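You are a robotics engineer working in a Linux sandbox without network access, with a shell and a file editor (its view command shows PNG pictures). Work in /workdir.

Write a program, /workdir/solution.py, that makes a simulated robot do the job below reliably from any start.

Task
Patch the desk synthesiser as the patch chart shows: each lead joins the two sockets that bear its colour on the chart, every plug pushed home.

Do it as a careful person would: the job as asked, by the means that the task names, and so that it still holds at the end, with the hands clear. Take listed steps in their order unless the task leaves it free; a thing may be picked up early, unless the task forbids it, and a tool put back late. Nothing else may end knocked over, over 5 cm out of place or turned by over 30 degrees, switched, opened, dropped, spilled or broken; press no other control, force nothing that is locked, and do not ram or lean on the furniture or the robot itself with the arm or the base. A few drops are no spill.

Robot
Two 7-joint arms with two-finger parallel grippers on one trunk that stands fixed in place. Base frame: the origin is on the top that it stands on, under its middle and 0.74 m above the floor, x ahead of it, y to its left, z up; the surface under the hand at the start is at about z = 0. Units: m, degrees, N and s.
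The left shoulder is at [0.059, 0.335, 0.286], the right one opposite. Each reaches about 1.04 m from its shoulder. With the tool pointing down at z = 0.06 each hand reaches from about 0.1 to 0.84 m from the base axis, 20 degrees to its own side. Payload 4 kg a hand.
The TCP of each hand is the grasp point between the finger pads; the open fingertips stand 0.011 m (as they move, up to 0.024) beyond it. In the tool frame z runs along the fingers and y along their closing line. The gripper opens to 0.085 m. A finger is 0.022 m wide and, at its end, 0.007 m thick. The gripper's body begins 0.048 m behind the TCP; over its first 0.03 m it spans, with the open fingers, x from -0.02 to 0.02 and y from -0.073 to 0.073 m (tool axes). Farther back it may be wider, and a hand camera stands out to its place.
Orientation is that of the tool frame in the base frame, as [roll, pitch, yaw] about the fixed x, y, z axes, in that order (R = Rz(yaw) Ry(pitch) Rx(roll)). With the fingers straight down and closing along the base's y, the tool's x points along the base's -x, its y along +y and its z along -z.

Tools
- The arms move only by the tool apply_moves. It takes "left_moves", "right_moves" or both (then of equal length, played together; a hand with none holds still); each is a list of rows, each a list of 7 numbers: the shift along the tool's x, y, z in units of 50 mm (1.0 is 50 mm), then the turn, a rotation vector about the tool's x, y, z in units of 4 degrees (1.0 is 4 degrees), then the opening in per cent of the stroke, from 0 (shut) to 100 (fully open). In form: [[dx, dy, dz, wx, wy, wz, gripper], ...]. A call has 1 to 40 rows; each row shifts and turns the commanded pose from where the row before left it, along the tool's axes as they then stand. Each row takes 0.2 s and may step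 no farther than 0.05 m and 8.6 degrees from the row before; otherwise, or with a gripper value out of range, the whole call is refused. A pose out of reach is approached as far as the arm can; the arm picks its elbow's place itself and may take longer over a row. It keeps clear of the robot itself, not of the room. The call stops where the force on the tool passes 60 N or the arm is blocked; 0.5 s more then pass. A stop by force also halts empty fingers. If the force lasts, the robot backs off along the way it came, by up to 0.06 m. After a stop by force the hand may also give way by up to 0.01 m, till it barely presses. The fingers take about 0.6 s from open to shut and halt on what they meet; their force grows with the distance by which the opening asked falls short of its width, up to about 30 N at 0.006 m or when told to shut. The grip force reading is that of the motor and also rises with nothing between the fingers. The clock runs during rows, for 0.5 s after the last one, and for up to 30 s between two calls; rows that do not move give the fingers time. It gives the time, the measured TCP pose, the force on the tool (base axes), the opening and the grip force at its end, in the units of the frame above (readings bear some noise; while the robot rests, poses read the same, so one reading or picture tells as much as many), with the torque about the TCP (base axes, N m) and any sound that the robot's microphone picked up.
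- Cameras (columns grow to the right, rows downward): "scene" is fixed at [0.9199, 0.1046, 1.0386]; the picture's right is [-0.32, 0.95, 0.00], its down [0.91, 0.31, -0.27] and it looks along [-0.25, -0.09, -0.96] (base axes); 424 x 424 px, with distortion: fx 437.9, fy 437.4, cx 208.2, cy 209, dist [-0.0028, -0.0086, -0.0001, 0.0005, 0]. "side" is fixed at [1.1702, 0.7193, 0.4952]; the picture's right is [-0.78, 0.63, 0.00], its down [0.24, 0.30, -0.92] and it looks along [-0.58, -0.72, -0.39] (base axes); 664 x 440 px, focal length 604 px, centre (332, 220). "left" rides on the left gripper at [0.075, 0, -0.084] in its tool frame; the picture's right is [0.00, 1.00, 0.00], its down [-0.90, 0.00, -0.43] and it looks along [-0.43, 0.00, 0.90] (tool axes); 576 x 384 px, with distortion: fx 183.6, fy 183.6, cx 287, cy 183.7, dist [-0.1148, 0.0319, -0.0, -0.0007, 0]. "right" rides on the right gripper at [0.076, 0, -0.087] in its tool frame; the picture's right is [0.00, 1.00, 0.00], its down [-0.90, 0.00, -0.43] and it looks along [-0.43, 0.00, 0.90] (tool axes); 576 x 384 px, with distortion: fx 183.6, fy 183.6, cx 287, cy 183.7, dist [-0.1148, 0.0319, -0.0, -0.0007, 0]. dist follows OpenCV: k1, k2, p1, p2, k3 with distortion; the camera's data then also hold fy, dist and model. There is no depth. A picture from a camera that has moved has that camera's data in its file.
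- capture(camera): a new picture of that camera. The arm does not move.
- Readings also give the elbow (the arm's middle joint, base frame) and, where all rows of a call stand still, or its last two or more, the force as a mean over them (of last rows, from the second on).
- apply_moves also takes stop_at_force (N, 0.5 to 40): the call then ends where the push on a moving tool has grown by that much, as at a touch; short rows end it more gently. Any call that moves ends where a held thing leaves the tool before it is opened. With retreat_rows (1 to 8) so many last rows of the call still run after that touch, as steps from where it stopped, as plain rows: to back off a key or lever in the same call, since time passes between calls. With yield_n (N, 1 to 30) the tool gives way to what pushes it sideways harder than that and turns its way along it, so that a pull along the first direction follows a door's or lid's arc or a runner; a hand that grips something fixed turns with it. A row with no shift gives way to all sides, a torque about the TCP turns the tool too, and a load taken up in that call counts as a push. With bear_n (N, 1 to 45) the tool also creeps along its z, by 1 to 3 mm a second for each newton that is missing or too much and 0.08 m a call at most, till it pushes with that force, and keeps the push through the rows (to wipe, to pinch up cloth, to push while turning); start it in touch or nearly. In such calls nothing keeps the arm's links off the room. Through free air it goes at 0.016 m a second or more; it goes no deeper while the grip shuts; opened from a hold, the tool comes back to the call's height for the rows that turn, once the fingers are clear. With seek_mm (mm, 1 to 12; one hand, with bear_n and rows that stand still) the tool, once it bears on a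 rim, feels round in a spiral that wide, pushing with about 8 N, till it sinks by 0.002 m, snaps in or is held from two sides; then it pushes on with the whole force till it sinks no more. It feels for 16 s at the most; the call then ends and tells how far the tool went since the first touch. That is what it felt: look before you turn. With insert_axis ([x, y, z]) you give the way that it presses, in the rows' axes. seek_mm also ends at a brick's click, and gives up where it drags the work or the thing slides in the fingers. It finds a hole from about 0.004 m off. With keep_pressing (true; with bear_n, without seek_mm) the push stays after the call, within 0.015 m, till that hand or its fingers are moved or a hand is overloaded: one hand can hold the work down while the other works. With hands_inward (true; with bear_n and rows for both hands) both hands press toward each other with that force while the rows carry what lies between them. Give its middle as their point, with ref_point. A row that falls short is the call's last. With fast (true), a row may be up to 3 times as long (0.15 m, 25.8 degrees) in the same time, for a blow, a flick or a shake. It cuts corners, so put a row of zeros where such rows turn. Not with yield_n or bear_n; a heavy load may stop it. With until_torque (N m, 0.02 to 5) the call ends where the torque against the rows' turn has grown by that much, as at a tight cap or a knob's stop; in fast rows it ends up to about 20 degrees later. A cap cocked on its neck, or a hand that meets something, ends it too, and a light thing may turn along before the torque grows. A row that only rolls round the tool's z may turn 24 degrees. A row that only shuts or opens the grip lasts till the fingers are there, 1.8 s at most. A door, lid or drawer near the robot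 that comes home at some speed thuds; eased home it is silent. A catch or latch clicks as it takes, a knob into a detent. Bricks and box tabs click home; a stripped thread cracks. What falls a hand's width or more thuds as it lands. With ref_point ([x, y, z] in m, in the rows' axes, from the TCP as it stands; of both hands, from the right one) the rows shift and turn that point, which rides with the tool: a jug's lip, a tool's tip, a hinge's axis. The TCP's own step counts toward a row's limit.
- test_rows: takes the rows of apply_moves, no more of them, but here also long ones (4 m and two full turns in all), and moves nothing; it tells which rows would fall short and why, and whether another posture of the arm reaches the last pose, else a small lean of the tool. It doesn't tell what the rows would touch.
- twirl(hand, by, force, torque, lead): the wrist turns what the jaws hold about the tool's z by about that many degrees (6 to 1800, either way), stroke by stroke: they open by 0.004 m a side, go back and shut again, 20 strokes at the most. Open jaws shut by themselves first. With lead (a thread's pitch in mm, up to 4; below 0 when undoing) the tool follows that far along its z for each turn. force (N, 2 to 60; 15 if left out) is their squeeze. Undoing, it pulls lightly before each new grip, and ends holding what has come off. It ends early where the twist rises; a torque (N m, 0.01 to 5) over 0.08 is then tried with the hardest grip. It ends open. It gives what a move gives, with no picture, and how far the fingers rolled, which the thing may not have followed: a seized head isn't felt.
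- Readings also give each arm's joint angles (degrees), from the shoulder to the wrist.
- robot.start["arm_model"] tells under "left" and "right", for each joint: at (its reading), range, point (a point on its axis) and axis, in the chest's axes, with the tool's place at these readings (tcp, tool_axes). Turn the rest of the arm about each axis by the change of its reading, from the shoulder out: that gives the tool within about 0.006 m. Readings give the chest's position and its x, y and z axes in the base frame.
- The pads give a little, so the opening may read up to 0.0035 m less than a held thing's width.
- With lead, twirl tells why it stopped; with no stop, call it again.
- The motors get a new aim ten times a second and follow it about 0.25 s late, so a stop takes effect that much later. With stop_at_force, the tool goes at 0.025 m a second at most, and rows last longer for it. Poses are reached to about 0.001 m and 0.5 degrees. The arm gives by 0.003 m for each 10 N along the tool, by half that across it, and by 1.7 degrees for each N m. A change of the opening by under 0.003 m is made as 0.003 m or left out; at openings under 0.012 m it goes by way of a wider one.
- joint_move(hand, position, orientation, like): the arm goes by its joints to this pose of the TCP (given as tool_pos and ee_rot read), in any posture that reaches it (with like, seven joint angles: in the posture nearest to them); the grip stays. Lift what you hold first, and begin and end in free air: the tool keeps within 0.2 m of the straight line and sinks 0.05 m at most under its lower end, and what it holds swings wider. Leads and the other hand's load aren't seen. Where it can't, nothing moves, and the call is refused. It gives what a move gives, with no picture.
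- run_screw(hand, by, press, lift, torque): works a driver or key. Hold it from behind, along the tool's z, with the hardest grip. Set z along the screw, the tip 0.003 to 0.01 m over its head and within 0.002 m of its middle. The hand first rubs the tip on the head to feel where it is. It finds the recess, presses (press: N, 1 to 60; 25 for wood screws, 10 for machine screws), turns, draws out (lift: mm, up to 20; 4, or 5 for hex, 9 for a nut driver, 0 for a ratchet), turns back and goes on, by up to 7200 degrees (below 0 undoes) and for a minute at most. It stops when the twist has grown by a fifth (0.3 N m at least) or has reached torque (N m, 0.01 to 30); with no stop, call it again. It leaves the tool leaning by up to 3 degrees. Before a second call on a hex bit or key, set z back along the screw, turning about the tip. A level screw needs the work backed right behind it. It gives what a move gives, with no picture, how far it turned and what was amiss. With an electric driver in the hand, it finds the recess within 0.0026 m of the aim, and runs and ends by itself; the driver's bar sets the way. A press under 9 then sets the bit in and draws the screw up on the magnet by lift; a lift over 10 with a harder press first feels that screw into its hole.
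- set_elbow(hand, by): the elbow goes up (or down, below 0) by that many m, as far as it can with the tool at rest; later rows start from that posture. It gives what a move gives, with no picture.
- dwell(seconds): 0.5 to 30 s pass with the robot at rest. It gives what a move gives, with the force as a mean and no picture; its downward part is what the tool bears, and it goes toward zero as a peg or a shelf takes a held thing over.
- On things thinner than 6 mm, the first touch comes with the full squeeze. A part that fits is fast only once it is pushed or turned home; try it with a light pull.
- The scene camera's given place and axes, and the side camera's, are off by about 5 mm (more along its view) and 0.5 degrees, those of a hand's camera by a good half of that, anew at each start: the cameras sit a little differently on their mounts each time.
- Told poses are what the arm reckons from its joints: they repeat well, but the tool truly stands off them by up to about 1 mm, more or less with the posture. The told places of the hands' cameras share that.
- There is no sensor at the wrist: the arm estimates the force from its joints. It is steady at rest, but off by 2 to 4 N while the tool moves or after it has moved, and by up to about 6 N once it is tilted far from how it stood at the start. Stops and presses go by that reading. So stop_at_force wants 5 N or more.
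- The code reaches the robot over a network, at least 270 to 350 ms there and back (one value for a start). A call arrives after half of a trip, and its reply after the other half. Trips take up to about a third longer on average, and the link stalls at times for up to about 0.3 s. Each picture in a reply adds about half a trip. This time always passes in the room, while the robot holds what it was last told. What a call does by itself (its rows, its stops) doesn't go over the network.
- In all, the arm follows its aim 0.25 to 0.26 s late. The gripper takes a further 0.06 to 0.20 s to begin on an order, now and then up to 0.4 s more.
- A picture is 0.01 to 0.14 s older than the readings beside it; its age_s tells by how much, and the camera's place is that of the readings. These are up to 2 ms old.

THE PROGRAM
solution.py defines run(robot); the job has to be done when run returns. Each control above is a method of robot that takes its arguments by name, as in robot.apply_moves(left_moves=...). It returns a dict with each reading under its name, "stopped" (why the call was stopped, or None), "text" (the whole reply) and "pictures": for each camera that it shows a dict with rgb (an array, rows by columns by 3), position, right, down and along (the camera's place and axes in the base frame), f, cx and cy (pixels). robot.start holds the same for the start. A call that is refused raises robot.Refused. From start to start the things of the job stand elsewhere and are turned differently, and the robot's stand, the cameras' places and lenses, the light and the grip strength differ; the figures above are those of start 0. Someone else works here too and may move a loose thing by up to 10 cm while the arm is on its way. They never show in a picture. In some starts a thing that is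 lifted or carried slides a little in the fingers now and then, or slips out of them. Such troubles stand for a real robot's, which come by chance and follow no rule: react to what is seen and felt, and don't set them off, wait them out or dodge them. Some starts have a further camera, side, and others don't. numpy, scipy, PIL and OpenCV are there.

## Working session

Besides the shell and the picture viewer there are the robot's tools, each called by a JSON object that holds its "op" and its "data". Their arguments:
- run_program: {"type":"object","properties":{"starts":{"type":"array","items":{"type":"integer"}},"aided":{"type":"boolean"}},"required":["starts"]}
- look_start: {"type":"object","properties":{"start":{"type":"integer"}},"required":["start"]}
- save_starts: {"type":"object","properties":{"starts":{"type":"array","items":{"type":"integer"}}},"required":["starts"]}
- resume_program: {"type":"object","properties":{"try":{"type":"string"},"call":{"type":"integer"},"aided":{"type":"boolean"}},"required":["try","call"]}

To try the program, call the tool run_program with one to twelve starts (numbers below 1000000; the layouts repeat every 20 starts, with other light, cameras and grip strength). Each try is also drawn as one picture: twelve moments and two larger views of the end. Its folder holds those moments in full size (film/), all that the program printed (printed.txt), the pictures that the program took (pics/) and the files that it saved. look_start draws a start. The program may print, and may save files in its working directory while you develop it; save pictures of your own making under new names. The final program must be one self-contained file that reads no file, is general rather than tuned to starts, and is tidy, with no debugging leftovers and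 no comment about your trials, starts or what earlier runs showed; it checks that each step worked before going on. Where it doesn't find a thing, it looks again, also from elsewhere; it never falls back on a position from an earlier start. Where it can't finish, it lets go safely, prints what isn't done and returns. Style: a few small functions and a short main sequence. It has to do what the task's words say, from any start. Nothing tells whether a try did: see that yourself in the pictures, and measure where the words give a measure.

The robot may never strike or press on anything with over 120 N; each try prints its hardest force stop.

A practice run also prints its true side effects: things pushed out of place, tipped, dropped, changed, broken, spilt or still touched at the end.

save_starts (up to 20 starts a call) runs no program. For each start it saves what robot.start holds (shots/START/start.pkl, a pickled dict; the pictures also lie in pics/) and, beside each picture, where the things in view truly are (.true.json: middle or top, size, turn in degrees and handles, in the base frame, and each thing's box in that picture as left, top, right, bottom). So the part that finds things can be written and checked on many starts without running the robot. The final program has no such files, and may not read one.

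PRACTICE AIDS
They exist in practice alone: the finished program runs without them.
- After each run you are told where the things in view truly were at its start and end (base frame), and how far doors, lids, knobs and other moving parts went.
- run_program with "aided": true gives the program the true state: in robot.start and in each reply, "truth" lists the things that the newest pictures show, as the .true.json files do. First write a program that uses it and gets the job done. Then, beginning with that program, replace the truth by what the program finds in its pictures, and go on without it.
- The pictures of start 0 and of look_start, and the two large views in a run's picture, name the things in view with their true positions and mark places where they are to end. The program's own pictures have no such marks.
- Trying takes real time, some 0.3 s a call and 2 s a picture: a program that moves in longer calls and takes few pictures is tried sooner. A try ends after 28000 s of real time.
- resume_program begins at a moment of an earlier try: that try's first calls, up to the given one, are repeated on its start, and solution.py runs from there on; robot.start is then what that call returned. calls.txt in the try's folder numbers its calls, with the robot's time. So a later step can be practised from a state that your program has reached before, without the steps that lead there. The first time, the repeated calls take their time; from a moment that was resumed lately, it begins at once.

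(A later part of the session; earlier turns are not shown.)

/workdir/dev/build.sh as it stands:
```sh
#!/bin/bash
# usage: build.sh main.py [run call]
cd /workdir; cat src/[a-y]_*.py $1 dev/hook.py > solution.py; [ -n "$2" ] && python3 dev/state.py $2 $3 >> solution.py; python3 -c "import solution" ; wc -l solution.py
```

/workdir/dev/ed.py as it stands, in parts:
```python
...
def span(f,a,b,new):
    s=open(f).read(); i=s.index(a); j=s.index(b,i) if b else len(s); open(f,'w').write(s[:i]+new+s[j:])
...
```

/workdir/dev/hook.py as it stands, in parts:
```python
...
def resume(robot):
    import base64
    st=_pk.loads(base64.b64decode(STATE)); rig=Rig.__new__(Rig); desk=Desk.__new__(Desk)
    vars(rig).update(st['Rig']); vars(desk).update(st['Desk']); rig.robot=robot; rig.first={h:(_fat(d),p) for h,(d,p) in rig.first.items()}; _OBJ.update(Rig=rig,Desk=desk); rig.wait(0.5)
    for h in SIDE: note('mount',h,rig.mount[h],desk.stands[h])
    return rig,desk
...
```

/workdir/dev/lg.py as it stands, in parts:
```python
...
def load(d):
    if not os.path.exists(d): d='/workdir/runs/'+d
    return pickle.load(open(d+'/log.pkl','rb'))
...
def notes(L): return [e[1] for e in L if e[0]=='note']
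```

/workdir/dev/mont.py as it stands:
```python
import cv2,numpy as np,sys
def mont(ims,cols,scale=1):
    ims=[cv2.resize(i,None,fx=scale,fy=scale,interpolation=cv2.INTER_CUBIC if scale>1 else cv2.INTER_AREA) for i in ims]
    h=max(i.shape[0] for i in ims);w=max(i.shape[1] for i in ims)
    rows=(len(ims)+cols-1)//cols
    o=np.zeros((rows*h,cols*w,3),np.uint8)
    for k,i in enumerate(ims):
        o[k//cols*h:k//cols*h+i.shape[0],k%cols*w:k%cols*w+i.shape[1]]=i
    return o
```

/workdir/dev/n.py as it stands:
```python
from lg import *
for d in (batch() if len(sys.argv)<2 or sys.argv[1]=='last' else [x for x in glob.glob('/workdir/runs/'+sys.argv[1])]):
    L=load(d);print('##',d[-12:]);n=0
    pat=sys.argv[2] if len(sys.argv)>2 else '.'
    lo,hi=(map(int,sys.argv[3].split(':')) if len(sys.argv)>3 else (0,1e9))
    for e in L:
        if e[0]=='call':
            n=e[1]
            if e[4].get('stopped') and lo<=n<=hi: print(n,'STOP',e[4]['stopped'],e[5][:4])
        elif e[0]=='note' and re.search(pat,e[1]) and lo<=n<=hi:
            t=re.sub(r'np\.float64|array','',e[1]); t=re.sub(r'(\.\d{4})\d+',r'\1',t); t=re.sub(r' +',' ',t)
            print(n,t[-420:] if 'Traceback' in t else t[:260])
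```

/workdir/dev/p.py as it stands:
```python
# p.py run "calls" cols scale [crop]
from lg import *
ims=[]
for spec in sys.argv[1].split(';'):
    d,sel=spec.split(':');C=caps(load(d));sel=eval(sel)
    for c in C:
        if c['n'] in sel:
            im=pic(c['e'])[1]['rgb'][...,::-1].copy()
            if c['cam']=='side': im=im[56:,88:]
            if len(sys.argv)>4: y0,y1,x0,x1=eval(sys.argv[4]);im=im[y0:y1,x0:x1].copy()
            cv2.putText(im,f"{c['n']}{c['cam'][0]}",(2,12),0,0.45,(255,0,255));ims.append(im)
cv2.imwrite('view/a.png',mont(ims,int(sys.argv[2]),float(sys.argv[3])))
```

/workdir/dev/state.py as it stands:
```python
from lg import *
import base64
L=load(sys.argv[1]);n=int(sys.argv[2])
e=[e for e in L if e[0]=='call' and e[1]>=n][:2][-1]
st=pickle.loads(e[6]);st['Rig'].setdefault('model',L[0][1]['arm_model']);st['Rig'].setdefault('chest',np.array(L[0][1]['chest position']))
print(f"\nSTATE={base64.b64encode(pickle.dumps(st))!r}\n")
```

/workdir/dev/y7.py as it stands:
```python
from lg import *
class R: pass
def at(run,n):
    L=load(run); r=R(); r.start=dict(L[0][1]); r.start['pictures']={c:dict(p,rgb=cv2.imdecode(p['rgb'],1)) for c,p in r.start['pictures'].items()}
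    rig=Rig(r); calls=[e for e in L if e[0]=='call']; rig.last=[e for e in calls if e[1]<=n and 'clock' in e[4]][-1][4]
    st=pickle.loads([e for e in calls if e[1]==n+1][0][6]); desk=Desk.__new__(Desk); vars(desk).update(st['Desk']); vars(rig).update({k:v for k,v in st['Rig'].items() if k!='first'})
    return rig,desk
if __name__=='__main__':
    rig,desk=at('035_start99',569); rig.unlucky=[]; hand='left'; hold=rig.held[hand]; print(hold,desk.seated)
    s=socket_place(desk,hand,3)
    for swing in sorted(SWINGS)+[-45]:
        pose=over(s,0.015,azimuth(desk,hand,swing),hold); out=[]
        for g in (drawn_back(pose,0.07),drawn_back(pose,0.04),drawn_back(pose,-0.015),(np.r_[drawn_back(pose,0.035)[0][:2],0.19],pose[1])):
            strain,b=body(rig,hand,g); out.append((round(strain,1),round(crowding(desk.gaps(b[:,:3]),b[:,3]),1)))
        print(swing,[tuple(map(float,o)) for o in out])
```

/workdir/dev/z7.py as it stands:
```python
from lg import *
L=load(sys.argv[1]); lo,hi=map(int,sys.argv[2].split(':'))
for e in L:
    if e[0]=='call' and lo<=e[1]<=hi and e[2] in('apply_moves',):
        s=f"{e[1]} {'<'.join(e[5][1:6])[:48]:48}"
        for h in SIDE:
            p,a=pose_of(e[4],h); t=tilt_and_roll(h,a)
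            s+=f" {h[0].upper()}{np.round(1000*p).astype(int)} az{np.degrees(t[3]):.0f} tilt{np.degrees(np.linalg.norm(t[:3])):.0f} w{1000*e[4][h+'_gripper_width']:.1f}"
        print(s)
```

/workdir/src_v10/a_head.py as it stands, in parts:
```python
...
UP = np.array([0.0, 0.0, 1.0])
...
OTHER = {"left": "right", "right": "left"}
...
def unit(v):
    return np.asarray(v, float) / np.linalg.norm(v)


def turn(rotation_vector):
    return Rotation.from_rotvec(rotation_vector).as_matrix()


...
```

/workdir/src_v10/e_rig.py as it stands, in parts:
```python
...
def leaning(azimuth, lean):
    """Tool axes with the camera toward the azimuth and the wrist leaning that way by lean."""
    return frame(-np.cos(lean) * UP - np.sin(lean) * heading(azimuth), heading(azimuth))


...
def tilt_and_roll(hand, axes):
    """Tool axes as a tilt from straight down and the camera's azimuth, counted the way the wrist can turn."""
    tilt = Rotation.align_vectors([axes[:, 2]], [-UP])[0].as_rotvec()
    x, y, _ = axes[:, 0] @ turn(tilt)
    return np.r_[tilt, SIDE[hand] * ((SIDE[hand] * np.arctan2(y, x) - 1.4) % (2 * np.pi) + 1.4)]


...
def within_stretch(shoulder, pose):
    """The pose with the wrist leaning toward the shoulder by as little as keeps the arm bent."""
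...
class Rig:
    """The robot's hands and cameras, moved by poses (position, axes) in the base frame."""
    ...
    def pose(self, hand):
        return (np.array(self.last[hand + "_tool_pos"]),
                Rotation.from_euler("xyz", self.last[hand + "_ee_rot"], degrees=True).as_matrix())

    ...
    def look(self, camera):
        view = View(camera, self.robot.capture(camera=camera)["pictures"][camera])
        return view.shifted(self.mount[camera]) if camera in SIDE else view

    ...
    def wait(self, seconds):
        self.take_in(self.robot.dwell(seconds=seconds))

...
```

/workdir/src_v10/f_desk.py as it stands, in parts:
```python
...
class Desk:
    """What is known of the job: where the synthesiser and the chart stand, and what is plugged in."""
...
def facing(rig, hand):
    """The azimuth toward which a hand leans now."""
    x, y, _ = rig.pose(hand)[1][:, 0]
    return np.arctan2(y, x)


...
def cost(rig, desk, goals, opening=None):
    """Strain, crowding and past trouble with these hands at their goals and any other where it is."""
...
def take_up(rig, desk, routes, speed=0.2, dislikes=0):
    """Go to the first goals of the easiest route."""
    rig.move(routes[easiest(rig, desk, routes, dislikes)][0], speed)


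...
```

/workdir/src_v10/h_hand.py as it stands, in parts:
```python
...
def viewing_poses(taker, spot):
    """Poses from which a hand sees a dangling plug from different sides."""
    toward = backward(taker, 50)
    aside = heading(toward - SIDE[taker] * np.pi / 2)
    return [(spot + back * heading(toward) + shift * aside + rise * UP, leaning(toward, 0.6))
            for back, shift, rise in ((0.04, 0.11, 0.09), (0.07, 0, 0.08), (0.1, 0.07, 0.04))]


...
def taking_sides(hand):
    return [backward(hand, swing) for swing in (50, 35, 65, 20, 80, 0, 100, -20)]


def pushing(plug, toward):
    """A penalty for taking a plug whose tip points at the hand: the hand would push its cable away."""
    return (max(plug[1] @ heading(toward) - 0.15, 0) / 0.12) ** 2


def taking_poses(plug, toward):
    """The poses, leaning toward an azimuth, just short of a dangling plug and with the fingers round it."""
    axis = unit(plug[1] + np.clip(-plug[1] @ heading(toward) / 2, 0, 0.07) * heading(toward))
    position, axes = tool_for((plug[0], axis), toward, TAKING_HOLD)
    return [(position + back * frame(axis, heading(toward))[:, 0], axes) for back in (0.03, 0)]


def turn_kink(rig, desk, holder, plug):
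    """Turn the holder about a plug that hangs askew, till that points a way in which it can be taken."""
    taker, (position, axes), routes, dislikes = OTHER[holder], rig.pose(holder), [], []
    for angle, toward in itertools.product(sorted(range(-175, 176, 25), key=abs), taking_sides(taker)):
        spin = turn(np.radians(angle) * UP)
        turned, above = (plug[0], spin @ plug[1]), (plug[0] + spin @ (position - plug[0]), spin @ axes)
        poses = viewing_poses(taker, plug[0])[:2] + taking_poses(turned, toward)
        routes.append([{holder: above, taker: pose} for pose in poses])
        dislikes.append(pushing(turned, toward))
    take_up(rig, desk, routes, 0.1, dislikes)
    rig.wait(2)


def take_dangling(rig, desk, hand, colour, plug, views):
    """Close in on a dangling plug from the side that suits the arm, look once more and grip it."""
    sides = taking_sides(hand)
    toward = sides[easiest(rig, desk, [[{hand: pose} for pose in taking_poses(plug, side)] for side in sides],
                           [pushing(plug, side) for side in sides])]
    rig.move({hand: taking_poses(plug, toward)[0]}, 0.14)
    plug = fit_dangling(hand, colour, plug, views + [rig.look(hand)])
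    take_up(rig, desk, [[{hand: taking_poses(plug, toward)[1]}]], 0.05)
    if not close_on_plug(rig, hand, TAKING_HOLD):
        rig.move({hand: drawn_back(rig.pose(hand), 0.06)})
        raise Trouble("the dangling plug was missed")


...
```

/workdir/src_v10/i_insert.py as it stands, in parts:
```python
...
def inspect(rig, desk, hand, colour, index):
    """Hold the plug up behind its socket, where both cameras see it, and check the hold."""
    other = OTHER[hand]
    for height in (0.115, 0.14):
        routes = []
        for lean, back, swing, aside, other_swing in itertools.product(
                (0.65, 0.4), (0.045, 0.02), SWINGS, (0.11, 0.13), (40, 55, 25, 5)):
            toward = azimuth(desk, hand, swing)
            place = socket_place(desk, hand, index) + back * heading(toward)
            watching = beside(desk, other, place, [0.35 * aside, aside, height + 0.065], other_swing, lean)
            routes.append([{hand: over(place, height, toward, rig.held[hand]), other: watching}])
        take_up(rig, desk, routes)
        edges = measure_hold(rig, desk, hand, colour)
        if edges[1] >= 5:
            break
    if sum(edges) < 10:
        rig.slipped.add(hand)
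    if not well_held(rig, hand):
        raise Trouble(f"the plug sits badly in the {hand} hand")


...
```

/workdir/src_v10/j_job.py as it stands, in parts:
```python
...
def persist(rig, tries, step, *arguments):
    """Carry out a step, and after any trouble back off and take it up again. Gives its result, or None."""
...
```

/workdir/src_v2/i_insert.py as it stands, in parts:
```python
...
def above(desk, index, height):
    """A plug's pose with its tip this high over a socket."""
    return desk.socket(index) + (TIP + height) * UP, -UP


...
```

```bash
cd /workdir && cat > dev/z8.py <<'E'
from y7 import *
cases=[]
for d in sorted(glob.glob('runs/03[5-9]*')+glob.glob('runs/045*')):
    try: L=load(d)
    except Exception: continue
    n=0
    for e in L:
        if e[0]=='call': n=e[1]; stack=e[5]
        if e[0]=='note':
            m=re.match(r'take (\w+) (\[.*?\]) (\[.*?\])',e[1])
            if m and 'find_dangling' in stack and 'turn_kink' not in ' '.join(' '.join(x[5]) for x in L if x[0]=='call' and n-12<x[1]<=n):
                plug=(np.array(eval(m[2])),unit(eval(m[3])))
                if -0.93<plug[1][2]<-0.45:
                    rig,desk=at(d,n); rig.unlucky=[]
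                    cases.append((d,n,m[1],plug,rig,desk))
pickle.dump([(d,n,t,p,{k:v for k,v in vars(r).items() if k not in('robot','first')},vars(k)) for d,n,t,p,r,k in cases],open('dev/kinks.pkl','wb'));print(len(cases))
E
python3 dev/z8.py
cat > dev/z9.py <<'E'
from lg import *
for d,n,taker,plug,r,k in pickle.load(open('dev/kinks.pkl','rb')):
    rig=Rig.__new__(Rig);vars(rig).update(r);desk=Desk.__new__(Desk);vars(desk).update(k)
    holder=OTHER[taker]; position,axes=rig.pose(holder)
    if not rig.held[holder]: continue
    now=min(cost(rig,desk,{taker:taking_poses(plug,s)[1]})+pushing(plug,s) for s in taking_sides(taker))
    if now<1.2: continue
    out=[]
    for mode in ('rigid','upright'):
        best=[]
        for angle in range(-125,126,25):
            spin=turn(np.radians(angle)*UP); turned=(plug[0],spin@plug[1]); above=(plug[0]+spin@(position-plug[0]),spin@axes)
            if mode=='upright': above=within_stretch(rig.shoulder[holder],(above[0],leaning(facing(rig,holder)+np.radians(angle),0)))
            true=np.degrees(tilt_and_roll(holder,above[1])[3]-tilt_and_roll(holder,axes)[3])
            if abs(true)>130: continue
            v=[cost(rig,desk,{holder:above,taker:p}) for p in viewing_poses(taker,plug[0])[:2]]
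            t=[max(cost(rig,desk,{holder:above,taker:p}) for p in taking_poses(turned,s))+pushing(turned,s) for s in taking_sides(taker)]
            best.append((round(float(max(min(t),*v)),1),angle,round(float(min(t)),1)))
        out.append(sorted(best)[:2])
    print(d[5:],n,taker[0],plug[0].round(2),round(np.degrees(np.arccos(-plug[1][2]))),round(now,1),out)
E
python3 dev/z9.py
```

```text
26
036_start155 742 l [ 0.33 -0.16  0.2 ] 34 4.0 [[(3.4, 25, 3.4), (4.2, 0, 4.2)], [(2.2, 25, 2.2), (3.7, 50, 3.7)]]
036_start175 142 r [0.54 0.11 0.16] 22 1.5 [[(1.5, 0, 1.5), (1.7, -25, 1.4)], [(1.7, 0, 1.7), (1.9, -25, 1.7)]]
037_start255 492 l [ 0.42 -0.08  0.24] 25 2.8 [[(1.0, 25, 1.0), (3.0, 0, 3.0)], [(1.7, 25, 1.7), (3.3, 50, 3.1)]]
037_start255 1333 l [ 0.39 -0.06  0.25] 28 3.7 [[(1.6, 25, 1.6), (2.6, 50, 2.4)], [(2.4, 25, 2.4), (3.1, 50, 2.9)]]
037_start255 1552 l [ 0.39 -0.07  0.2 ] 26 5.3 [[(2.8, 50, 2.8), (3.1, 25, 3.1)], [(0.8, -75, 0.8), (1.1, -100, 1.1)]]
038_start275 758 l [ 0.26 -0.22  0.16] 27 1.9 [[(2.0, 0, 2.0), (2.2, 25, 1.8)], [(1.2, 25, 0.8), (2.0, 0, 2.0)]]
038_start275 803 l [ 0.37 -0.01  0.24] 23 2.4 [[(0.7, 25, 0.7), (1.9, 50, 1.9)], [(1.5, 25, 1.5), (2.5, 50, 2.5)]]
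038_start295 314 r [0.55 0.11 0.15] 27 9.8 [[(8.0, -25, 8.0), (9.0, -50, 9.0)], [(0.8, 25, 0.8), (1.4, 0, 1.4)]]
038_start295 327 r [0.55 0.11 0.15] 29 1.6 [[(0.9, 50, 0.9), (1.0, 25, 1.0)], [(0.7, 25, 0.7), (0.9, 50, 0.2)]]
039_start335 415 l [ 0.25 -0.22  0.11] 54 4.8 [[(4.5, -25, 4.5), (6.6, 0, 6.6)], [(4.0, -75, 4.0), (4.2, -25, 4.2)]]
039_start335 443 l [ 0.24 -0.22  0.12] 50 5.1 [[(1.8, -75, 1.8), (5.0, -100, 5.0)], [(1.7, -75, 1.7), (4.8, -100, 4.8)]]
045_start375 280 l [ 0.42 -0.07  0.21] 27 7.1 [[(4.6, 50, 4.6), (5.1, 25, 5.1)], [(2.1, -125, 2.1), (4.8, -75, 1.2)]]
045_start375 579 r [0.59 0.15 0.17] 61 3.5 [[(0.9, 25, 0.8), (3.5, 0, 3.5)], [(1.2, 25, 1.2), (3.9, 0, 3.9)]]
045_start375 1037 r [0.55 0.11 0.16] 31 6.7 [[(5.1, 25, 5.1), (8.8, -50, 8.8)], [(1.7, 25, 1.7), (2.9, 0, 2.9)]]
045_start375 1077 l [ 0.37 -0.03  0.28] 51 2.1 [[(1.8, -25, 1.8), (2.4, 0, 2.4)], [(1.0, -50, 0.8), (2.0, -25, 2.0)]]
045_start375 1126 l [ 0.39 -0.06  0.28] 47 1.4 [[(0.6, -25, 0.4), (1.4, 0, 1.4)], [(0.9, -50, 0.7), (0.9, -25, 0.7)]]
045_start395 318 r [0.55 0.12 0.16] 33 8.5 [[(3.8, 25, 3.8), (8.9, -50, 8.9)], [(2.1, 25, 2.1), (3.9, 0, 3.9)]]
```

```bash
cd /workdir && python3 - <<'E'
import sys; sys.path.insert(0,'dev'); from ed import *
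span(H,"def turn_kink(","def take_dangling(",'''def turn_kink(rig, desk, holder, plug):
    """Turn the holder about a plug that hangs askew, till that points a way in which it can be taken.

    The turn is kept small, since turning back would wind the cable round the fingers.
    """
    taker, (position, axes), routes, dislikes = OTHER[holder], rig.pose(holder), [], []
    for angle, tool, toward in itertools.product(np.radians([0, 25, -25, 50, -50, 75, -75, 100, -100]),
                                                 (axes, leaning(facing(rig, holder), 0)), taking_sides(taker)):
        spin = turn(angle * UP)
        above = within_stretch(rig.shoulder[holder], (plug[0] + spin @ (position - plug[0]), spin @ tool))
        turned, roll = (plug[0], spin @ plug[1]), tilt_and_roll(holder, above[1])[3] - tilt_and_roll(holder, axes)[3]
        poses = viewing_poses(taker, plug[0])[:2] + taking_poses(turned, toward)
        routes.append([{holder: above, taker: pose} for pose in poses])
        dislikes.append(pushing(turned, toward) + (roll / 2) ** 2)
    take_up(rig, desk, routes, 0.1, dislikes)
    rig.wait(2)


''')
E
python3 dev/n.py 045_start395 'hold|dangling|take|turn|TROUBLE' 225:370 | cut -c1-120; python3 dev/z7.py 045_start395 262:345 | cut -c1-150;  python3 dev/p.py "045_start395:range(262,370)" 4 0.7
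```

```text
## 045_start395
243 dangling 0.951 [0.015, 0.006, -0.006] [0.0895, 0.155, -0.9838]
243 take right [0.6053, 0.1565, 0.1567] [0.0485, 0.12, -0.9916]
247 take right [0.6055, 0.1569, 0.1547] [0.0827, 0.1551, -0.9844]
273 dangling 0.8076 [-0.018, 0.006, 0.012] [-0.0895, 0.155, -0.9838]
273 take left [0.41, -0.0517, 0.2493] [-0.0186, -0.0342, -0.9992]
277 take left [0.4101, -0.051, 0.2505] [-0.0251, 0.0377, -0.999]
298 hold right -0.5 [2, 7] [-13.6, 43.7, 44.0] [-15.1, 43.5, 43.1]
298 TROUBLE patch the plug sits badly in the right hand 532.2
318 dangling 0.9519 [-0.009, -0.009, 0.003] [-0.285, -0.2071, -0.9359]
318 take right [0.5526, 0.1159, 0.163] [-0.3202, -0.4489, -0.8342]
318 turn kink
329 dangling 0.895 [0.0, 0.012, -0.006] [-0.4159, 0.3022, -0.8577]
329 take right [0.5528, 0.1258, 0.1589] [-0.3459, 0.3292, -0.8786]
333 take right [0.5518, 0.1253, 0.1594] [-0.256, 0.405, -0.8777]
356 hold right 1.0 [6, 6] [-13.6, 43.7, 44.0] [-13.0, 44.6, 47.7]
360 hold left 4.5 [7, 4] [-13.6, 43.7, 44.0] [-10.6, 47.8, 47.8]
364 hold left -0.2 [9, 3] [-10.6, 47.8, 47.8] [-11.0, 47.9, 47.6]
262 glide<move<take_up<drop_plug<let_dangle          L[420 -15 290] az280 tilt40 w9.7 R[353 -79 463] az-162 tilt17 w9.7
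263 grip<drop_plug<let_dangle<hand_over<take_both    L[420 -15 290] az280 tilt40 w43.3 R[353 -80 463] az-162 tilt17 w9.7
264 glide<move<drop_plug<let_dangle<hand_over        L[409  44 309] az280 tilt40 w43.3 R[353 -79 463] az-162 tilt17 w9.7
266 glide<move<find_dangling<hand_over<take_both     L[459  45 323] az180 tilt35 w43.3 R[353 -80 463] az-162 tilt17 w9.7
268 glide<move<find_dangling<hand_over<take_both     L[485  46 330] az130 tilt34 w43.3 R[353 -79 463] az-162 tilt17 w9.7
271 glide<move<find_dangling<hand_over<take_both     L[382  -2 320] az130 tilt35 w43.3 R[353 -80 463] az-162 tilt17 w9.7
275 glide<move<take_dangling<hand_over<take_both     L[381 -15 267] az131 tilt44 w43.3 R[353 -79 464] az-162 tilt17 w9.7
279 glide<move<take_up<take_dangling<hand_over       L[400 -39 268] az130 tilt42 w43.3 R[353 -80 464] az-162 tilt18 w9.7
280 grip<close_on_plug<take_dangling<hand_over<take_ L[400 -39 269] az130 tilt42 w9.2 R[353 -80 463] az-162 tilt17 w9.7
282 glide<move<take_up<side_by_side<hand_over        L[426  10 270] az150 tilt37 w9.2 R[ 426 -120  270] az-150 tilt37 w9.7
286 glide<move<take_up<side_by_side<patch            L[407 -90 270] az150 tilt26 w9.2 R[ 408 -221  270] az-150 tilt26 w9.7
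289 glide<move<take_up<inspect<patch                 L[416 -94 266] az147 tilt27 w9.2 R[ 402 -212  262] az-158 tilt26 w9.7
290 glide<move<take_up<inspect<patch                 L[425 -97 260] az144 tilt28 w9.2 R[ 393 -202  254] az-168 tilt26 w9.7
292 glide<move<take_up<inspect<patch                 L[ 437 -101  253] az140 tilt30 w9.2 R[ 383 -189  243] az-180 tilt29 w9.7
294 glide<move<take_up<inspect<patch                 L[ 473 -115  232] az128 tilt37 w9.2 R[ 352 -151  210] az-218 tilt44 w9.7
300 glide<move<take_up<side_by_side<let_dangle       L[445 -94 249] az138 tilt31 w9.2 R[ 380 -173  237] az-187 tilt30 w9.2
301 glide<move<take_up<side_by_side<let_dangle       L[430 -82 259] az144 tilt29 w9.2 R[ 395 -185  253] az-170 tilt26 w9.2
303 glide<move<take_up<side_by_side<let_dangle       L[418 -72 267] az148 tilt27 w9.2 R[ 406 -194  264] az-157 tilt25 w9.2
305 glide<move<take_up<side_by_side<let_dangle       L[413 -68 270] az150 tilt26 w9.2 R[ 413 -198  270] az-150 tilt26 w9.2
307 glide<move<take_up<side_by_side<let_dangle       L[559 188 269] az151 tilt37 w9.2 R[559  60 269] az-150 tilt37 w9.2
309 glide<move<take_up<drop_plug<let_dangle          L[487 147 383] az162 tilt17 w9.2 R[561 123 215] az-130 tilt41 w9.2
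310 grip<drop_plug<let_dangle<hand_over<take_both    L[487 147 383] az162 tilt18 w9.2 R[561 123 215] az-130 tilt41 w42.4
311 glide<move<drop_plug<let_dangle<hand_over        L[487 147 383] az162 tilt18 w9.2 R[523  77 230] az-130 tilt40 w42.4
313 glide<move<find_dangling<hand_over<take_both     L[487 147 383] az162 tilt18 w9.2 R[619  22 249] az-130 tilt34 w42.4
316 glide<move<find_dangling<hand_over<take_both     L[487 148 383] az162 tilt18 w9.2 R[516  70 240] az-130 tilt35 w42.4
320 glide<move<take_up<turn_kink<hand_over           L[550 164 383] az314 tilt11 w9.2 R[572  38 247] az-130 tilt34 w42.4
322 glide<move<take_up<turn_kink<hand_over           L[595 174 382] az421 tilt18 w9.2 R[611  15 252] az-130 tilt34 w42.4
326 glide<move<find_dangling<hand_over<take_both     L[595 174 382] az421 tilt18 w9.2 R[611  15 253] az-130 tilt34 w42.4
328 glide<move<find_dangling<hand_over<take_both     L[595 174 382] az421 tilt18 w9.2 R[507  62 244] az-130 tilt34 w42.4
331 glide<move<take_dangling<hand_over<take_both     L[595 174 382] az421 tilt18 w9.2 R[522  92 178] az-155 tilt46 w42.4
335 glide<move<take_up<take_dangling<hand_over       L[595 174 383] az421 tilt18 w9.2 R[543 109 176] az-157 tilt51 w42.4
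336 grip<close_on_plug<take_dangling<hand_over<take_ L[595 174 382] az421 tilt18 w9.2 R[542 109 175] az-157 tilt51 w9.7
338 glide<move<take_up<side_by_side<hand_over        L[578 182 327] az286 tilt20 w9.2 R[552  84 223] az-154 tilt43 w9.7
340 glide<move<take_up<side_by_side<hand_over        L[562 188 275] az161 tilt36 w9.2 R[560  60 266] az-150 tilt38 w9.7
343 glide<move<take_up<side_by_side<hand_over        L[562 189 270] az150 tilt38 w9.2 R[561  59 270] az-150 tilt37 w9.7
345 glide<move<take_up<side_by_side<patch            L[408 -91 270] az150 tilt26 w9.2 R[ 406 -220  268] az-150 tilt26 w9.7
```

View /workdir/view/a.png

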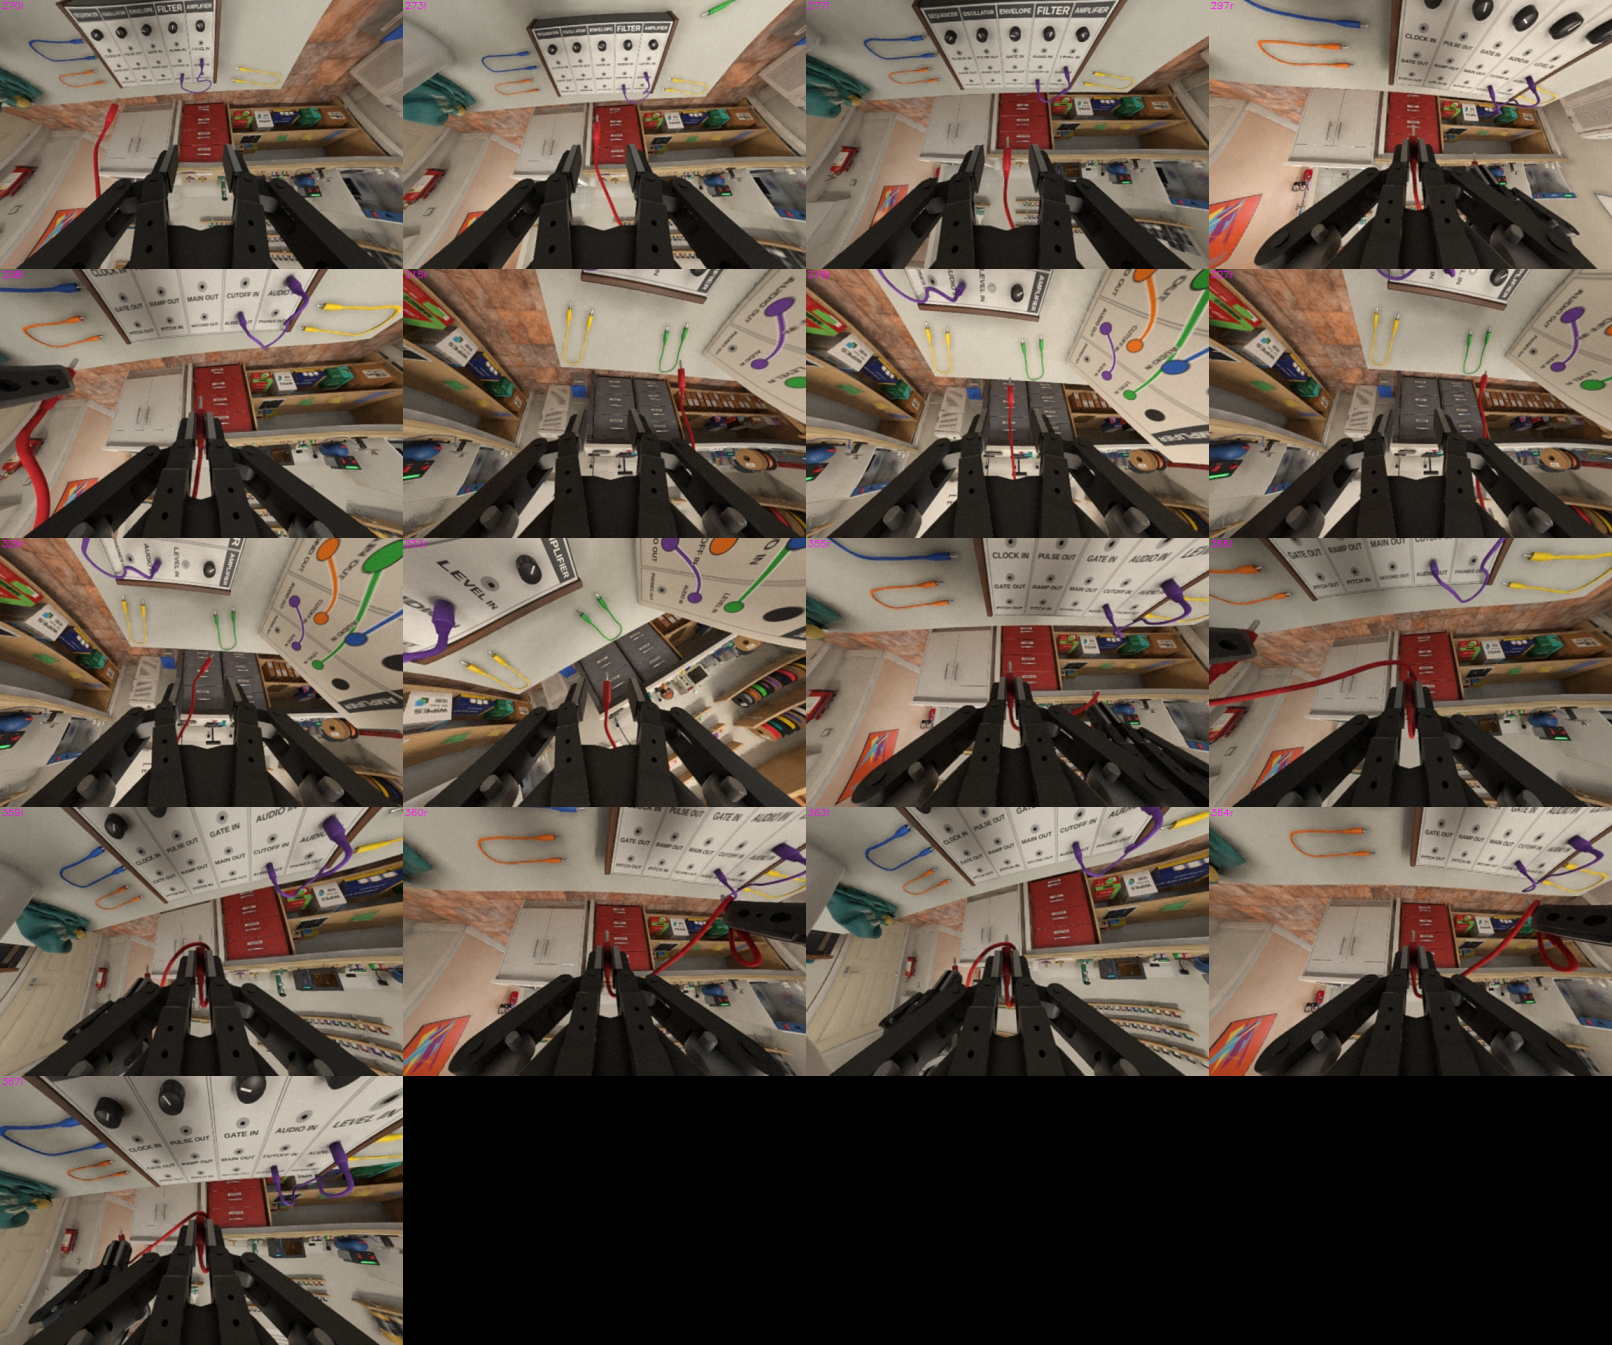

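```bash
cd /workdir && cat dev/m10.py; cat > dev/z10.py <<'E'
from lg import *
import collections
c=collections.Counter()
for d in sorted(glob.glob('runs/03[2-9]*')+glob.glob('runs/045*')):
    try: L=load(d)
    except Exception: continue
    N=notes(L)
    for i,n in enumerate(N):
        m=re.match(r'hold (\w+) (\S+) \[(\d+), (\d+)\] (.*)',n)
        if m:
            a,b=int(m[3]),int(m[4]); c[a+b]+=1
            if a+b<11: print(d[5:],n,'|',[x[:50] for x in N[i+1:i+12] if x.startswith(('hold','TROUBLE'))][:1])
print(sorted(c.items()))
E
python3 dev/z10.py | cut -c1-200
```

```text
def run(robot):
    rig,desk=resume(robot)
    persist(rig,3,patch,desk,'blue')
036_start175 hold right 1.0 [10, 0] [-13.5, 38.7, 37.6] [-13.9, 38.9, 35.7] | []
037_start195 hold right 0.5 [3, 5] [-12.1, 44.9, 46.8] [-11.5, 45.3, 47.4] | ['TROUBLE patch the plug sits badly in the right han']
037_start195 hold right 1.3 [5, 3] [-13.6, 43.7, 44.0] [-15.0, 44.6, 41.4] | ['hold right 0.5 [8, 8] [-15.0, 44.6, 41.4] [-17.7, ']
037_start195 hold left -0.5 [5, 3] [-13.6, 43.7, 44.0] [-14.7, 43.0, 41.2] | ['hold left 0.0 [7, 3] [-14.7, 43.0, 41.2] [-13.6, 4']
037_start195 hold left 0.0 [7, 3] [-14.7, 43.0, 41.2] [-13.6, 43.7, 44.0] | []
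037_start235 hold right -0.5 [3, 7] [-13.6, 43.7, 44.0] [-14.1, 44.2, 45.7] | ['hold left 0.8 [14, 7] [-13.6, 43.7, 44.0] [-15.2, ']
037_start235 hold left 0.3 [8, 2] [-11.3, 50.8, 41.7] [-12.0, 50.8, 38.0] | ['TROUBLE patch the plug has slid in the left hand 9']
037_start255 hold right -1.5 [10, 0] [-13.5, 42.6, 39.2] [-11.7, 41.8, 35.8] | ['hold right -1.2 [8, 0] [-11.7, 41.8, 35.8] [-9.8, ']
037_start255 hold right -1.2 [8, 0] [-11.7, 41.8, 35.8] [-9.8, 40.1, 31.8] | ['TROUBLE patch the plug sits badly in the right han']
038_start295 hold right -7.2 [3, 0] [-13.6, 43.7, 44.0] [-12.2, 36.3, 44.2] | ['hold right 0.8 [9, 0] [-12.2, 36.3, 44.2] [-11.7, ']
038_start295 hold right 0.8 [9, 0] [-12.2, 36.3, 44.2] [-11.7, 37.4, 46.1] | ['TROUBLE patch the plug sits badly in the right han']
039_start139 hold right -1.2 [6, 3] [-13.6, 43.7, 44.0] [-10.2, 41.1, 45.8] | ['hold right 0.3 [9, 2] [-10.2, 41.1, 45.8] [-8.6, 4']
039_start335 hold right 0.3 [5, 2] [-13.6, 43.7, 44.0] [-13.3, 48.9, 48.2] | ['hold right -4.7 [11, 10] [-13.3, 48.9, 48.2] [-11.']
039_start335 hold left 0.8 [5, 4] [-13.6, 43.7, 44.0] [-4.1, 43.0, 52.9] | ['hold left -0.7 [8, 1] [-4.1, 43.0, 52.9] [-6.1, 43']
039_start335 hold left -0.7 [8, 1] [-4.1, 43.0, 52.9] [-6.1, 43.7, 49.6] | ['TROUBLE patch the plug sits badly in the left hand']
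045_start105 hold left 0.8 [6, 3] [-13.6, 43.7, 44.0] [-5.8, 42.7, 52.7] | ['hold left 0.0 [6, 1] [-5.8, 42.7, 52.7] [-3.9, 42.']
045_start105 hold left 0.0 [6, 1] [-5.8, 42.7, 52.7] [-3.9, 42.2, 52.3] | ['TROUBLE patch the plug sits badly in the left hand']
045_start375 hold left 0.0 [9, 0] [-13.6, 43.7, 44.0] [-14.9, 43.9, 42.2] | ['hold left 0.0 [9, 2] [-14.9, 43.9, 42.2] [-18.4, 4']
045_start395 hold right -0.5 [2, 7] [-13.6, 43.7, 44.0] [-15.1, 43.5, 43.1] | ['TROUBLE patch the plug sits badly in the right han']
[(3, 1), (7, 2), (8, 4), (9, 7), (10, 5), (11, 6), (12, 8), (13, 15), (14, 9), (15, 14), (16, 14), (17, 26), (18, 18), (19, 28), (20, 33), (21, 45), (22, 48), (23, 50), (24, 38), (25, 36), (26, 28), (
```

```bash
cd /workdir && python3 - <<'E'
import sys; sys.path.insert(0,'dev'); from ed import *
sub(I,"    if sum(edges) < 10:\n","    if edges[1] < 5 and sum(edges) < 10:\n")
E
cat > dev/m13.py <<'E'
def run(robot):
    rig,desk=resume(robot)
    colour=STATE_COLOUR
    persist(rig,4,patch,desk,colour)
    rig.look(rig.cameras[-1])
E
sed 's/STATE_COLOUR/"blue"/' dev/m13.py > /tmp/m.py; dev/build.sh /tmp/m.py 045_start375 1030
```

```text
1725 solution.py
```

{"op": "resume_program", "data": {"try": "runs/045_start375", "call": 1030}}

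```text
start 375: the program ran to its end; ended at 2239 s after 75 calls; force stops 0; side effects: patch blue b is still touched; picture: runs/046_start375/film.png
truly, at the start (base frame, m): red patch lead middle [0.124, -0.19, 0.002]; red plug middle [0.215, -0.185, 0.005], turned 115.0 degrees; red plug middle [0.202, -0.142, 0.005], turned 108.0 degrees; yellow patch lead middle [0.753, 0.055, 0.002]; yellow plug middle [0.689, -0.011, 0.005], turned 130.0 degrees; yellow plug middle [0.666, 0.027, 0.005], turned 126.0 degrees; blue patch lead middle [0.217, -0.269, 0.002]; blue plug middle [0.296, -0.224, 0.005], turned -51.0 degrees; blue plug middle [0.265, -0.192, 0.005], turned 137.0 degrees; green patch lead middle [0.569, 0.256, 0.002]; green plug middle [0.55, 0.167, 0.005], turned 156.0 degrees; green plug middle [0.51, 0.186, 0.005], turned -110.0 degrees; orange patch lead middle [0.252, -0.365, 0.002]; orange plug middle [0.327, -0.314, 0.005], turned 142.0 degrees; orange plug middle [0.295, -0.285, 0.005], turned 140.0 degrees; purple patch lead middle [0.678, 0.173, 0.002]
truly, at the end (base frame, m): red patch lead middle [0.24, -0.375, 0.013]; red plug middle [0.358, -0.417, 0.005], turned 37.0 degrees; red plug middle [0.227, -0.358, 0.005], turned 30.0 degrees; yellow patch lead middle [0.753, 0.055, 0.002]; yellow plug middle [0.689, -0.011, 0.005], turned 130.0 degrees; yellow plug middle [0.666, 0.027, 0.005], turned 126.0 degrees; blue patch lead middle [0.575, 0.164, 0.295]; blue plug middle [0.572, 0.138, 0.153], turned -32.0 degrees; blue plug middle [0.513, 0.148, 0.364], turned -148.0 degrees; green patch lead middle [0.482, -0.037, 0.144]; green plug middle [0.507, 0.02, 0.063], turned 123.0 degrees; green plug middle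 [0.454, -0.084, 0.063], turned -24.0 degrees; orange patch lead middle [0.513, -0.097, 0.137]; orange plug middle [0.481, -0.114, 0.063], turned 130.0 degrees; orange plug middle [0.494, -0.047, 0.063], turned 130.0 degrees; purple patch lead middle [0.561, -0.053, 0.088]
patch: no way for the hands is clear
patch: no way for the hands is clear
patch: no way for the hands is clear
patch: no way for the hands is clear
```

```bash
cd /workdir && python3 dev/n.py 046_start375 'hold|dangling|take|turn|TROUBLE|spot' | cut -c1-120; python3 dev/z7.py 046_start375 0:70 | cut -c1-150; sed 's/STATE_COLOUR/"red"/' dev/m13.py > /tmp/m.py; dev/build.sh /tmp/m.py 045_start375 270
```

```text
## 046_start375
1 spot left 0.7576 (9, 0)
12 dangling 0.9676 [-0.012, -0.009, -0.003] [-0.2571, -0.4453, -0.8577]
12 take right [0.5489, 0.1146, 0.1579] [-0.2741, -0.4449, -0.8526]
12 turn kink
21 dangling 0.9826 [-0.006, -0.003, -0.012] [-0.0545, -0.6571, -0.7518]
21 take right [0.5423, 0.1118, 0.1445] [-0.0936, -0.6419, -0.761]
22 TROUBLE patch no way for the hands is clear 2123.0
22 spot left 0.7951 (8, 0)
34 dangling 0.9227 [-0.018, -0.009, -0.003] [-0.2571, -0.4453, -0.8577]
34 take right [0.5723, 0.1412, 0.156] [-0.2842, -0.4184, -0.8626]
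34 turn kink
37 TROUBLE patch no way for the hands is clear 2156.5
37 spot left 0.8022 (9, 0)
50 dangling 0.9791 [-0.015, -0.006, -0.006] [-0.2571, -0.4453, -0.8577]
50 take right [0.5464, 0.1175, 0.1549] [-0.261, -0.4543, -0.8518]
50 turn kink
54 TROUBLE patch no way for the hands is clear 2191.1
54 spot left 0.9178 (8, 1)
66 dangling 0.9687 [-0.018, -0.012, -0.006] [-0.2571, -0.4453, -0.8577]
66 take right [0.5721, 0.1391, 0.1531] [-0.2649, -0.4628, -0.846]
66 turn kink
74 dangling 0.9816 [0.0, 0.0, 0.0] [-0.2571, -0.4453, -0.8577]
74 take right [0.5715, 0.1388, 0.154] [-0.2985, -0.5085, -0.8077]
74 TROUBLE patch no way for the hands is clear 2237.4
2 lift_clear<travel<park<let_dangle<hand_over      L[487 148 383] az162 tilt17 w9.6 R[522  79 270] az-130 tilt40 w42.9
3 glide<move<travel<park<let_dangle                L[487 148 383] az162 tilt17 w9.6 R[ 478 -500  341] az-266 tilt0 w42.9
5 glide<move<travel<let_dangle<hand_over           L[487 148 383] az162 tilt17 w9.6 R[ 567 -173  297] az-181 tilt22 w42.9
7 glide<move<travel<let_dangle<hand_over           L[487 148 383] az162 tilt17 w9.6 R[619  23 270] az-130 tilt34 w42.9
8 glide<move<travel<let_dangle<hand_over           L[487 148 383] az162 tilt17 w9.6 R[620  23 250] az-130 tilt34 w42.9
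9 glide<move<find_dangling<hand_over<take_both     L[487 148 383] az162 tilt17 w9.6 R[620  22 250] az-130 tilt35 w42.9
11 glide<move<find_dangling<hand_over<take_both     L[487 148 383] az162 tilt17 w9.6 R[516  71 240] az-130 tilt34 w42.9
16 glide<move<take_up<turn_kink<hand_over           L[479 119 383] az187 tilt0 w9.6 R[607  12 248] az-130 tilt34 w42.9
18 glide<move<find_dangling<hand_over<take_both     L[479 119 383] az187 tilt0 w9.6 R[608  14 248] az-130 tilt34 w42.9
20 glide<move<find_dangling<hand_over<take_both     L[479 119 383] az187 tilt0 w9.6 R[503  61 237] az-130 tilt34 w42.9
23 lift_clear<travel<park<let_dangle<hand_over      L[479 119 383] az187 tilt0 w9.6 R[503  60 271] az-130 tilt34 w42.9
24 glide<move<travel<park<let_dangle                L[479 119 383] az187 tilt0 w9.6 R[ 482 -501  337] az-266 tilt0 w42.9
26 glide<move<travel<carry<let_dangle               L[517 176 383] az162 tilt17 w9.6 R[ 482 -501  337] az-266 tilt0 w42.9
27 glide<move<travel<let_dangle<hand_over           L[517 175 383] az162 tilt17 w9.6 R[ 585 -156  294] az-181 tilt21 w42.9
29 glide<move<travel<let_dangle<hand_over           L[517 175 383] az162 tilt17 w9.6 R[650  50 271] az-130 tilt34 w42.9
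30 glide<move<travel<let_dangle<hand_over           L[517 175 383] az162 tilt17 w9.6 R[649  49 249] az-130 tilt34 w42.9
31 glide<move<find_dangling<hand_over<take_both     L[517 175 383] az162 tilt17 w9.6 R[649  50 250] az-130 tilt34 w42.9
33 glide<move<find_dangling<hand_over<take_both     L[517 175 383] az162 tilt17 w9.6 R[545  98 239] az-130 tilt35 w42.9
38 lift_clear<travel<park<let_dangle<hand_over      L[517 175 383] az162 tilt17 w9.3 R[545  98 270] az-130 tilt35 w42.9
39 glide<move<travel<park<let_dangle                L[517 175 383] az162 tilt17 w9.3 R[ 490 -400  329] az-243 tilt6 w42.9
41 glide<move<travel<park<let_dangle                L[517 175 383] az162 tilt17 w9.3 R[ 480 -500  340] az-266 tilt0 w42.9
42 glide<move<travel<carry<let_dangle               L[488 148 383] az162 tilt18 w9.3 R[ 480 -500  340] az-266 tilt0 w42.9
43 glide<move<travel<let_dangle<hand_over           L[488 148 382] az162 tilt18 w9.3 R[ 568 -173  297] az-181 tilt21 w42.9
45 glide<move<travel<let_dangle<hand_over           L[488 148 382] az162 tilt18 w9.3 R[620  22 270] az-130 tilt35 w42.9
46 glide<move<travel<let_dangle<hand_over           L[488 148 382] az162 tilt18 w9.3 R[620  23 249] az-130 tilt35 w42.9
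47 glide<move<find_dangling<hand_over<take_both     L[488 148 382] az162 tilt18 w9.3 R[619  22 251] az-130 tilt34 w42.9
49 glide<move<find_dangling<hand_over<take_both     L[488 148 382] az162 tilt18 w9.3 R[516  71 239] az-130 tilt35 w42.9
55 lift_clear<travel<park<let_dangle<hand_over      L[488 148 382] az162 tilt18 w9.3 R[516  71 270] az-130 tilt35 w42.9
56 glide<move<travel<park<let_dangle                L[488 148 382] az162 tilt18 w9.3 R[ 479 -500  339] az-266 tilt0 w42.9
58 glide<move<travel<carry<let_dangle               L[522 172 390] az162 tilt5 w9.3 R[ 479 -500  339] az-266 tilt0 w42.9
59 glide<move<travel<let_dangle<hand_over           L[522 172 390] az162 tilt5 w9.3 R[ 587 -157  294] az-181 tilt21 w42.9
61 glide<move<travel<let_dangle<hand_over           L[522 172 390] az162 tilt5 w9.3 R[648  50 269] az-130 tilt34 w42.9
62 glide<move<travel<let_dangle<hand_over           L[522 172 390] az162 tilt5 w9.3 R[650  50 249] az-130 tilt34 w42.9
63 glide<move<find_dangling<hand_over<take_both     L[522 172 390] az162 tilt5 w9.3 R[648  50 250] az-130 tilt35 w42.9
65 glide<move<find_dangling<hand_over<take_both     L[521 172 390] az162 tilt5 w9.3 R[546  97 240] az-130 tilt35 w42.9
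69 glide<move<take_up<turn_kink<hand_over           L[512 148 390] az187 tilt0 w9.3 R[630  38 243] az-130 tilt34 w42.9
1725 solution.py
```

{"op": "resume_program", "data": {"try": "runs/045_start375", "call": 270}}

```text
start 375: the program ran to its end; ended at 672 s after 101 calls; force stops 0; side effects: none; picture: runs/047_start375/film.png
truly, at the start (base frame, m): red patch lead middle [0.124, -0.19, 0.002]; red plug middle [0.215, -0.185, 0.005], turned 115.0 degrees; red plug middle [0.202, -0.142, 0.005], turned 108.0 degrees; yellow patch lead middle [0.753, 0.055, 0.002]; yellow plug middle [0.689, -0.011, 0.005], turned 130.0 degrees; yellow plug middle [0.666, 0.027, 0.005], turned 126.0 degrees; blue patch lead middle [0.217, -0.269, 0.002]; blue plug middle [0.296, -0.224, 0.005], turned -51.0 degrees; blue plug middle [0.265, -0.192, 0.005], turned 137.0 degrees; green patch lead middle [0.569, 0.256, 0.002]; green plug middle [0.55, 0.167, 0.005], turned 156.0 degrees; green plug middle [0.51, 0.186, 0.005], turned -110.0 degrees; orange patch lead middle [0.252, -0.365, 0.002]; orange plug middle [0.327, -0.314, 0.005], turned 142.0 degrees; orange plug middle [0.295, -0.285, 0.005], turned 140.0 degrees; purple patch lead middle [0.678, 0.173, 0.002]
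truly, at the end (base frame, m): red patch lead middle [0.447, -0.207, 0.113]; red plug middle [0.441, -0.152, 0.063], turned -169.0 degrees; red plug middle [0.4, -0.189, 0.063], turned 12.0 degrees; yellow patch lead middle [0.753, 0.055, 0.002]; yellow plug middle [0.689, -0.011, 0.005], turned 130.0 degrees; yellow plug middle [0.666, 0.027, 0.005], turned 126.0 degrees; blue patch lead middle [0.217, -0.269, 0.002]; blue plug middle [0.296, -0.224, 0.005], turned -51.0 degrees; blue plug middle [0.265, -0.192, 0.005], turned 137.0 degrees; green patch lead middle [0.569, 0.256, 0.002]; green plug middle [0.55, 0.167, 0.005], turned 156.0 degrees; green plug middle [0.51, 0.186, 0.005], turned -110.0 degrees; orange patch lead middle [0.252, -0.365, 0.002]; orange plug middle [0.327, -0.314, 0.005], turned 142.0 degrees; orange plug middle [0.295, -0.285, 0.005], turned 140.0 degrees; purple patch lead middle [0.561, -0.053, 0.088]
patch: no way for the hands is clear
```

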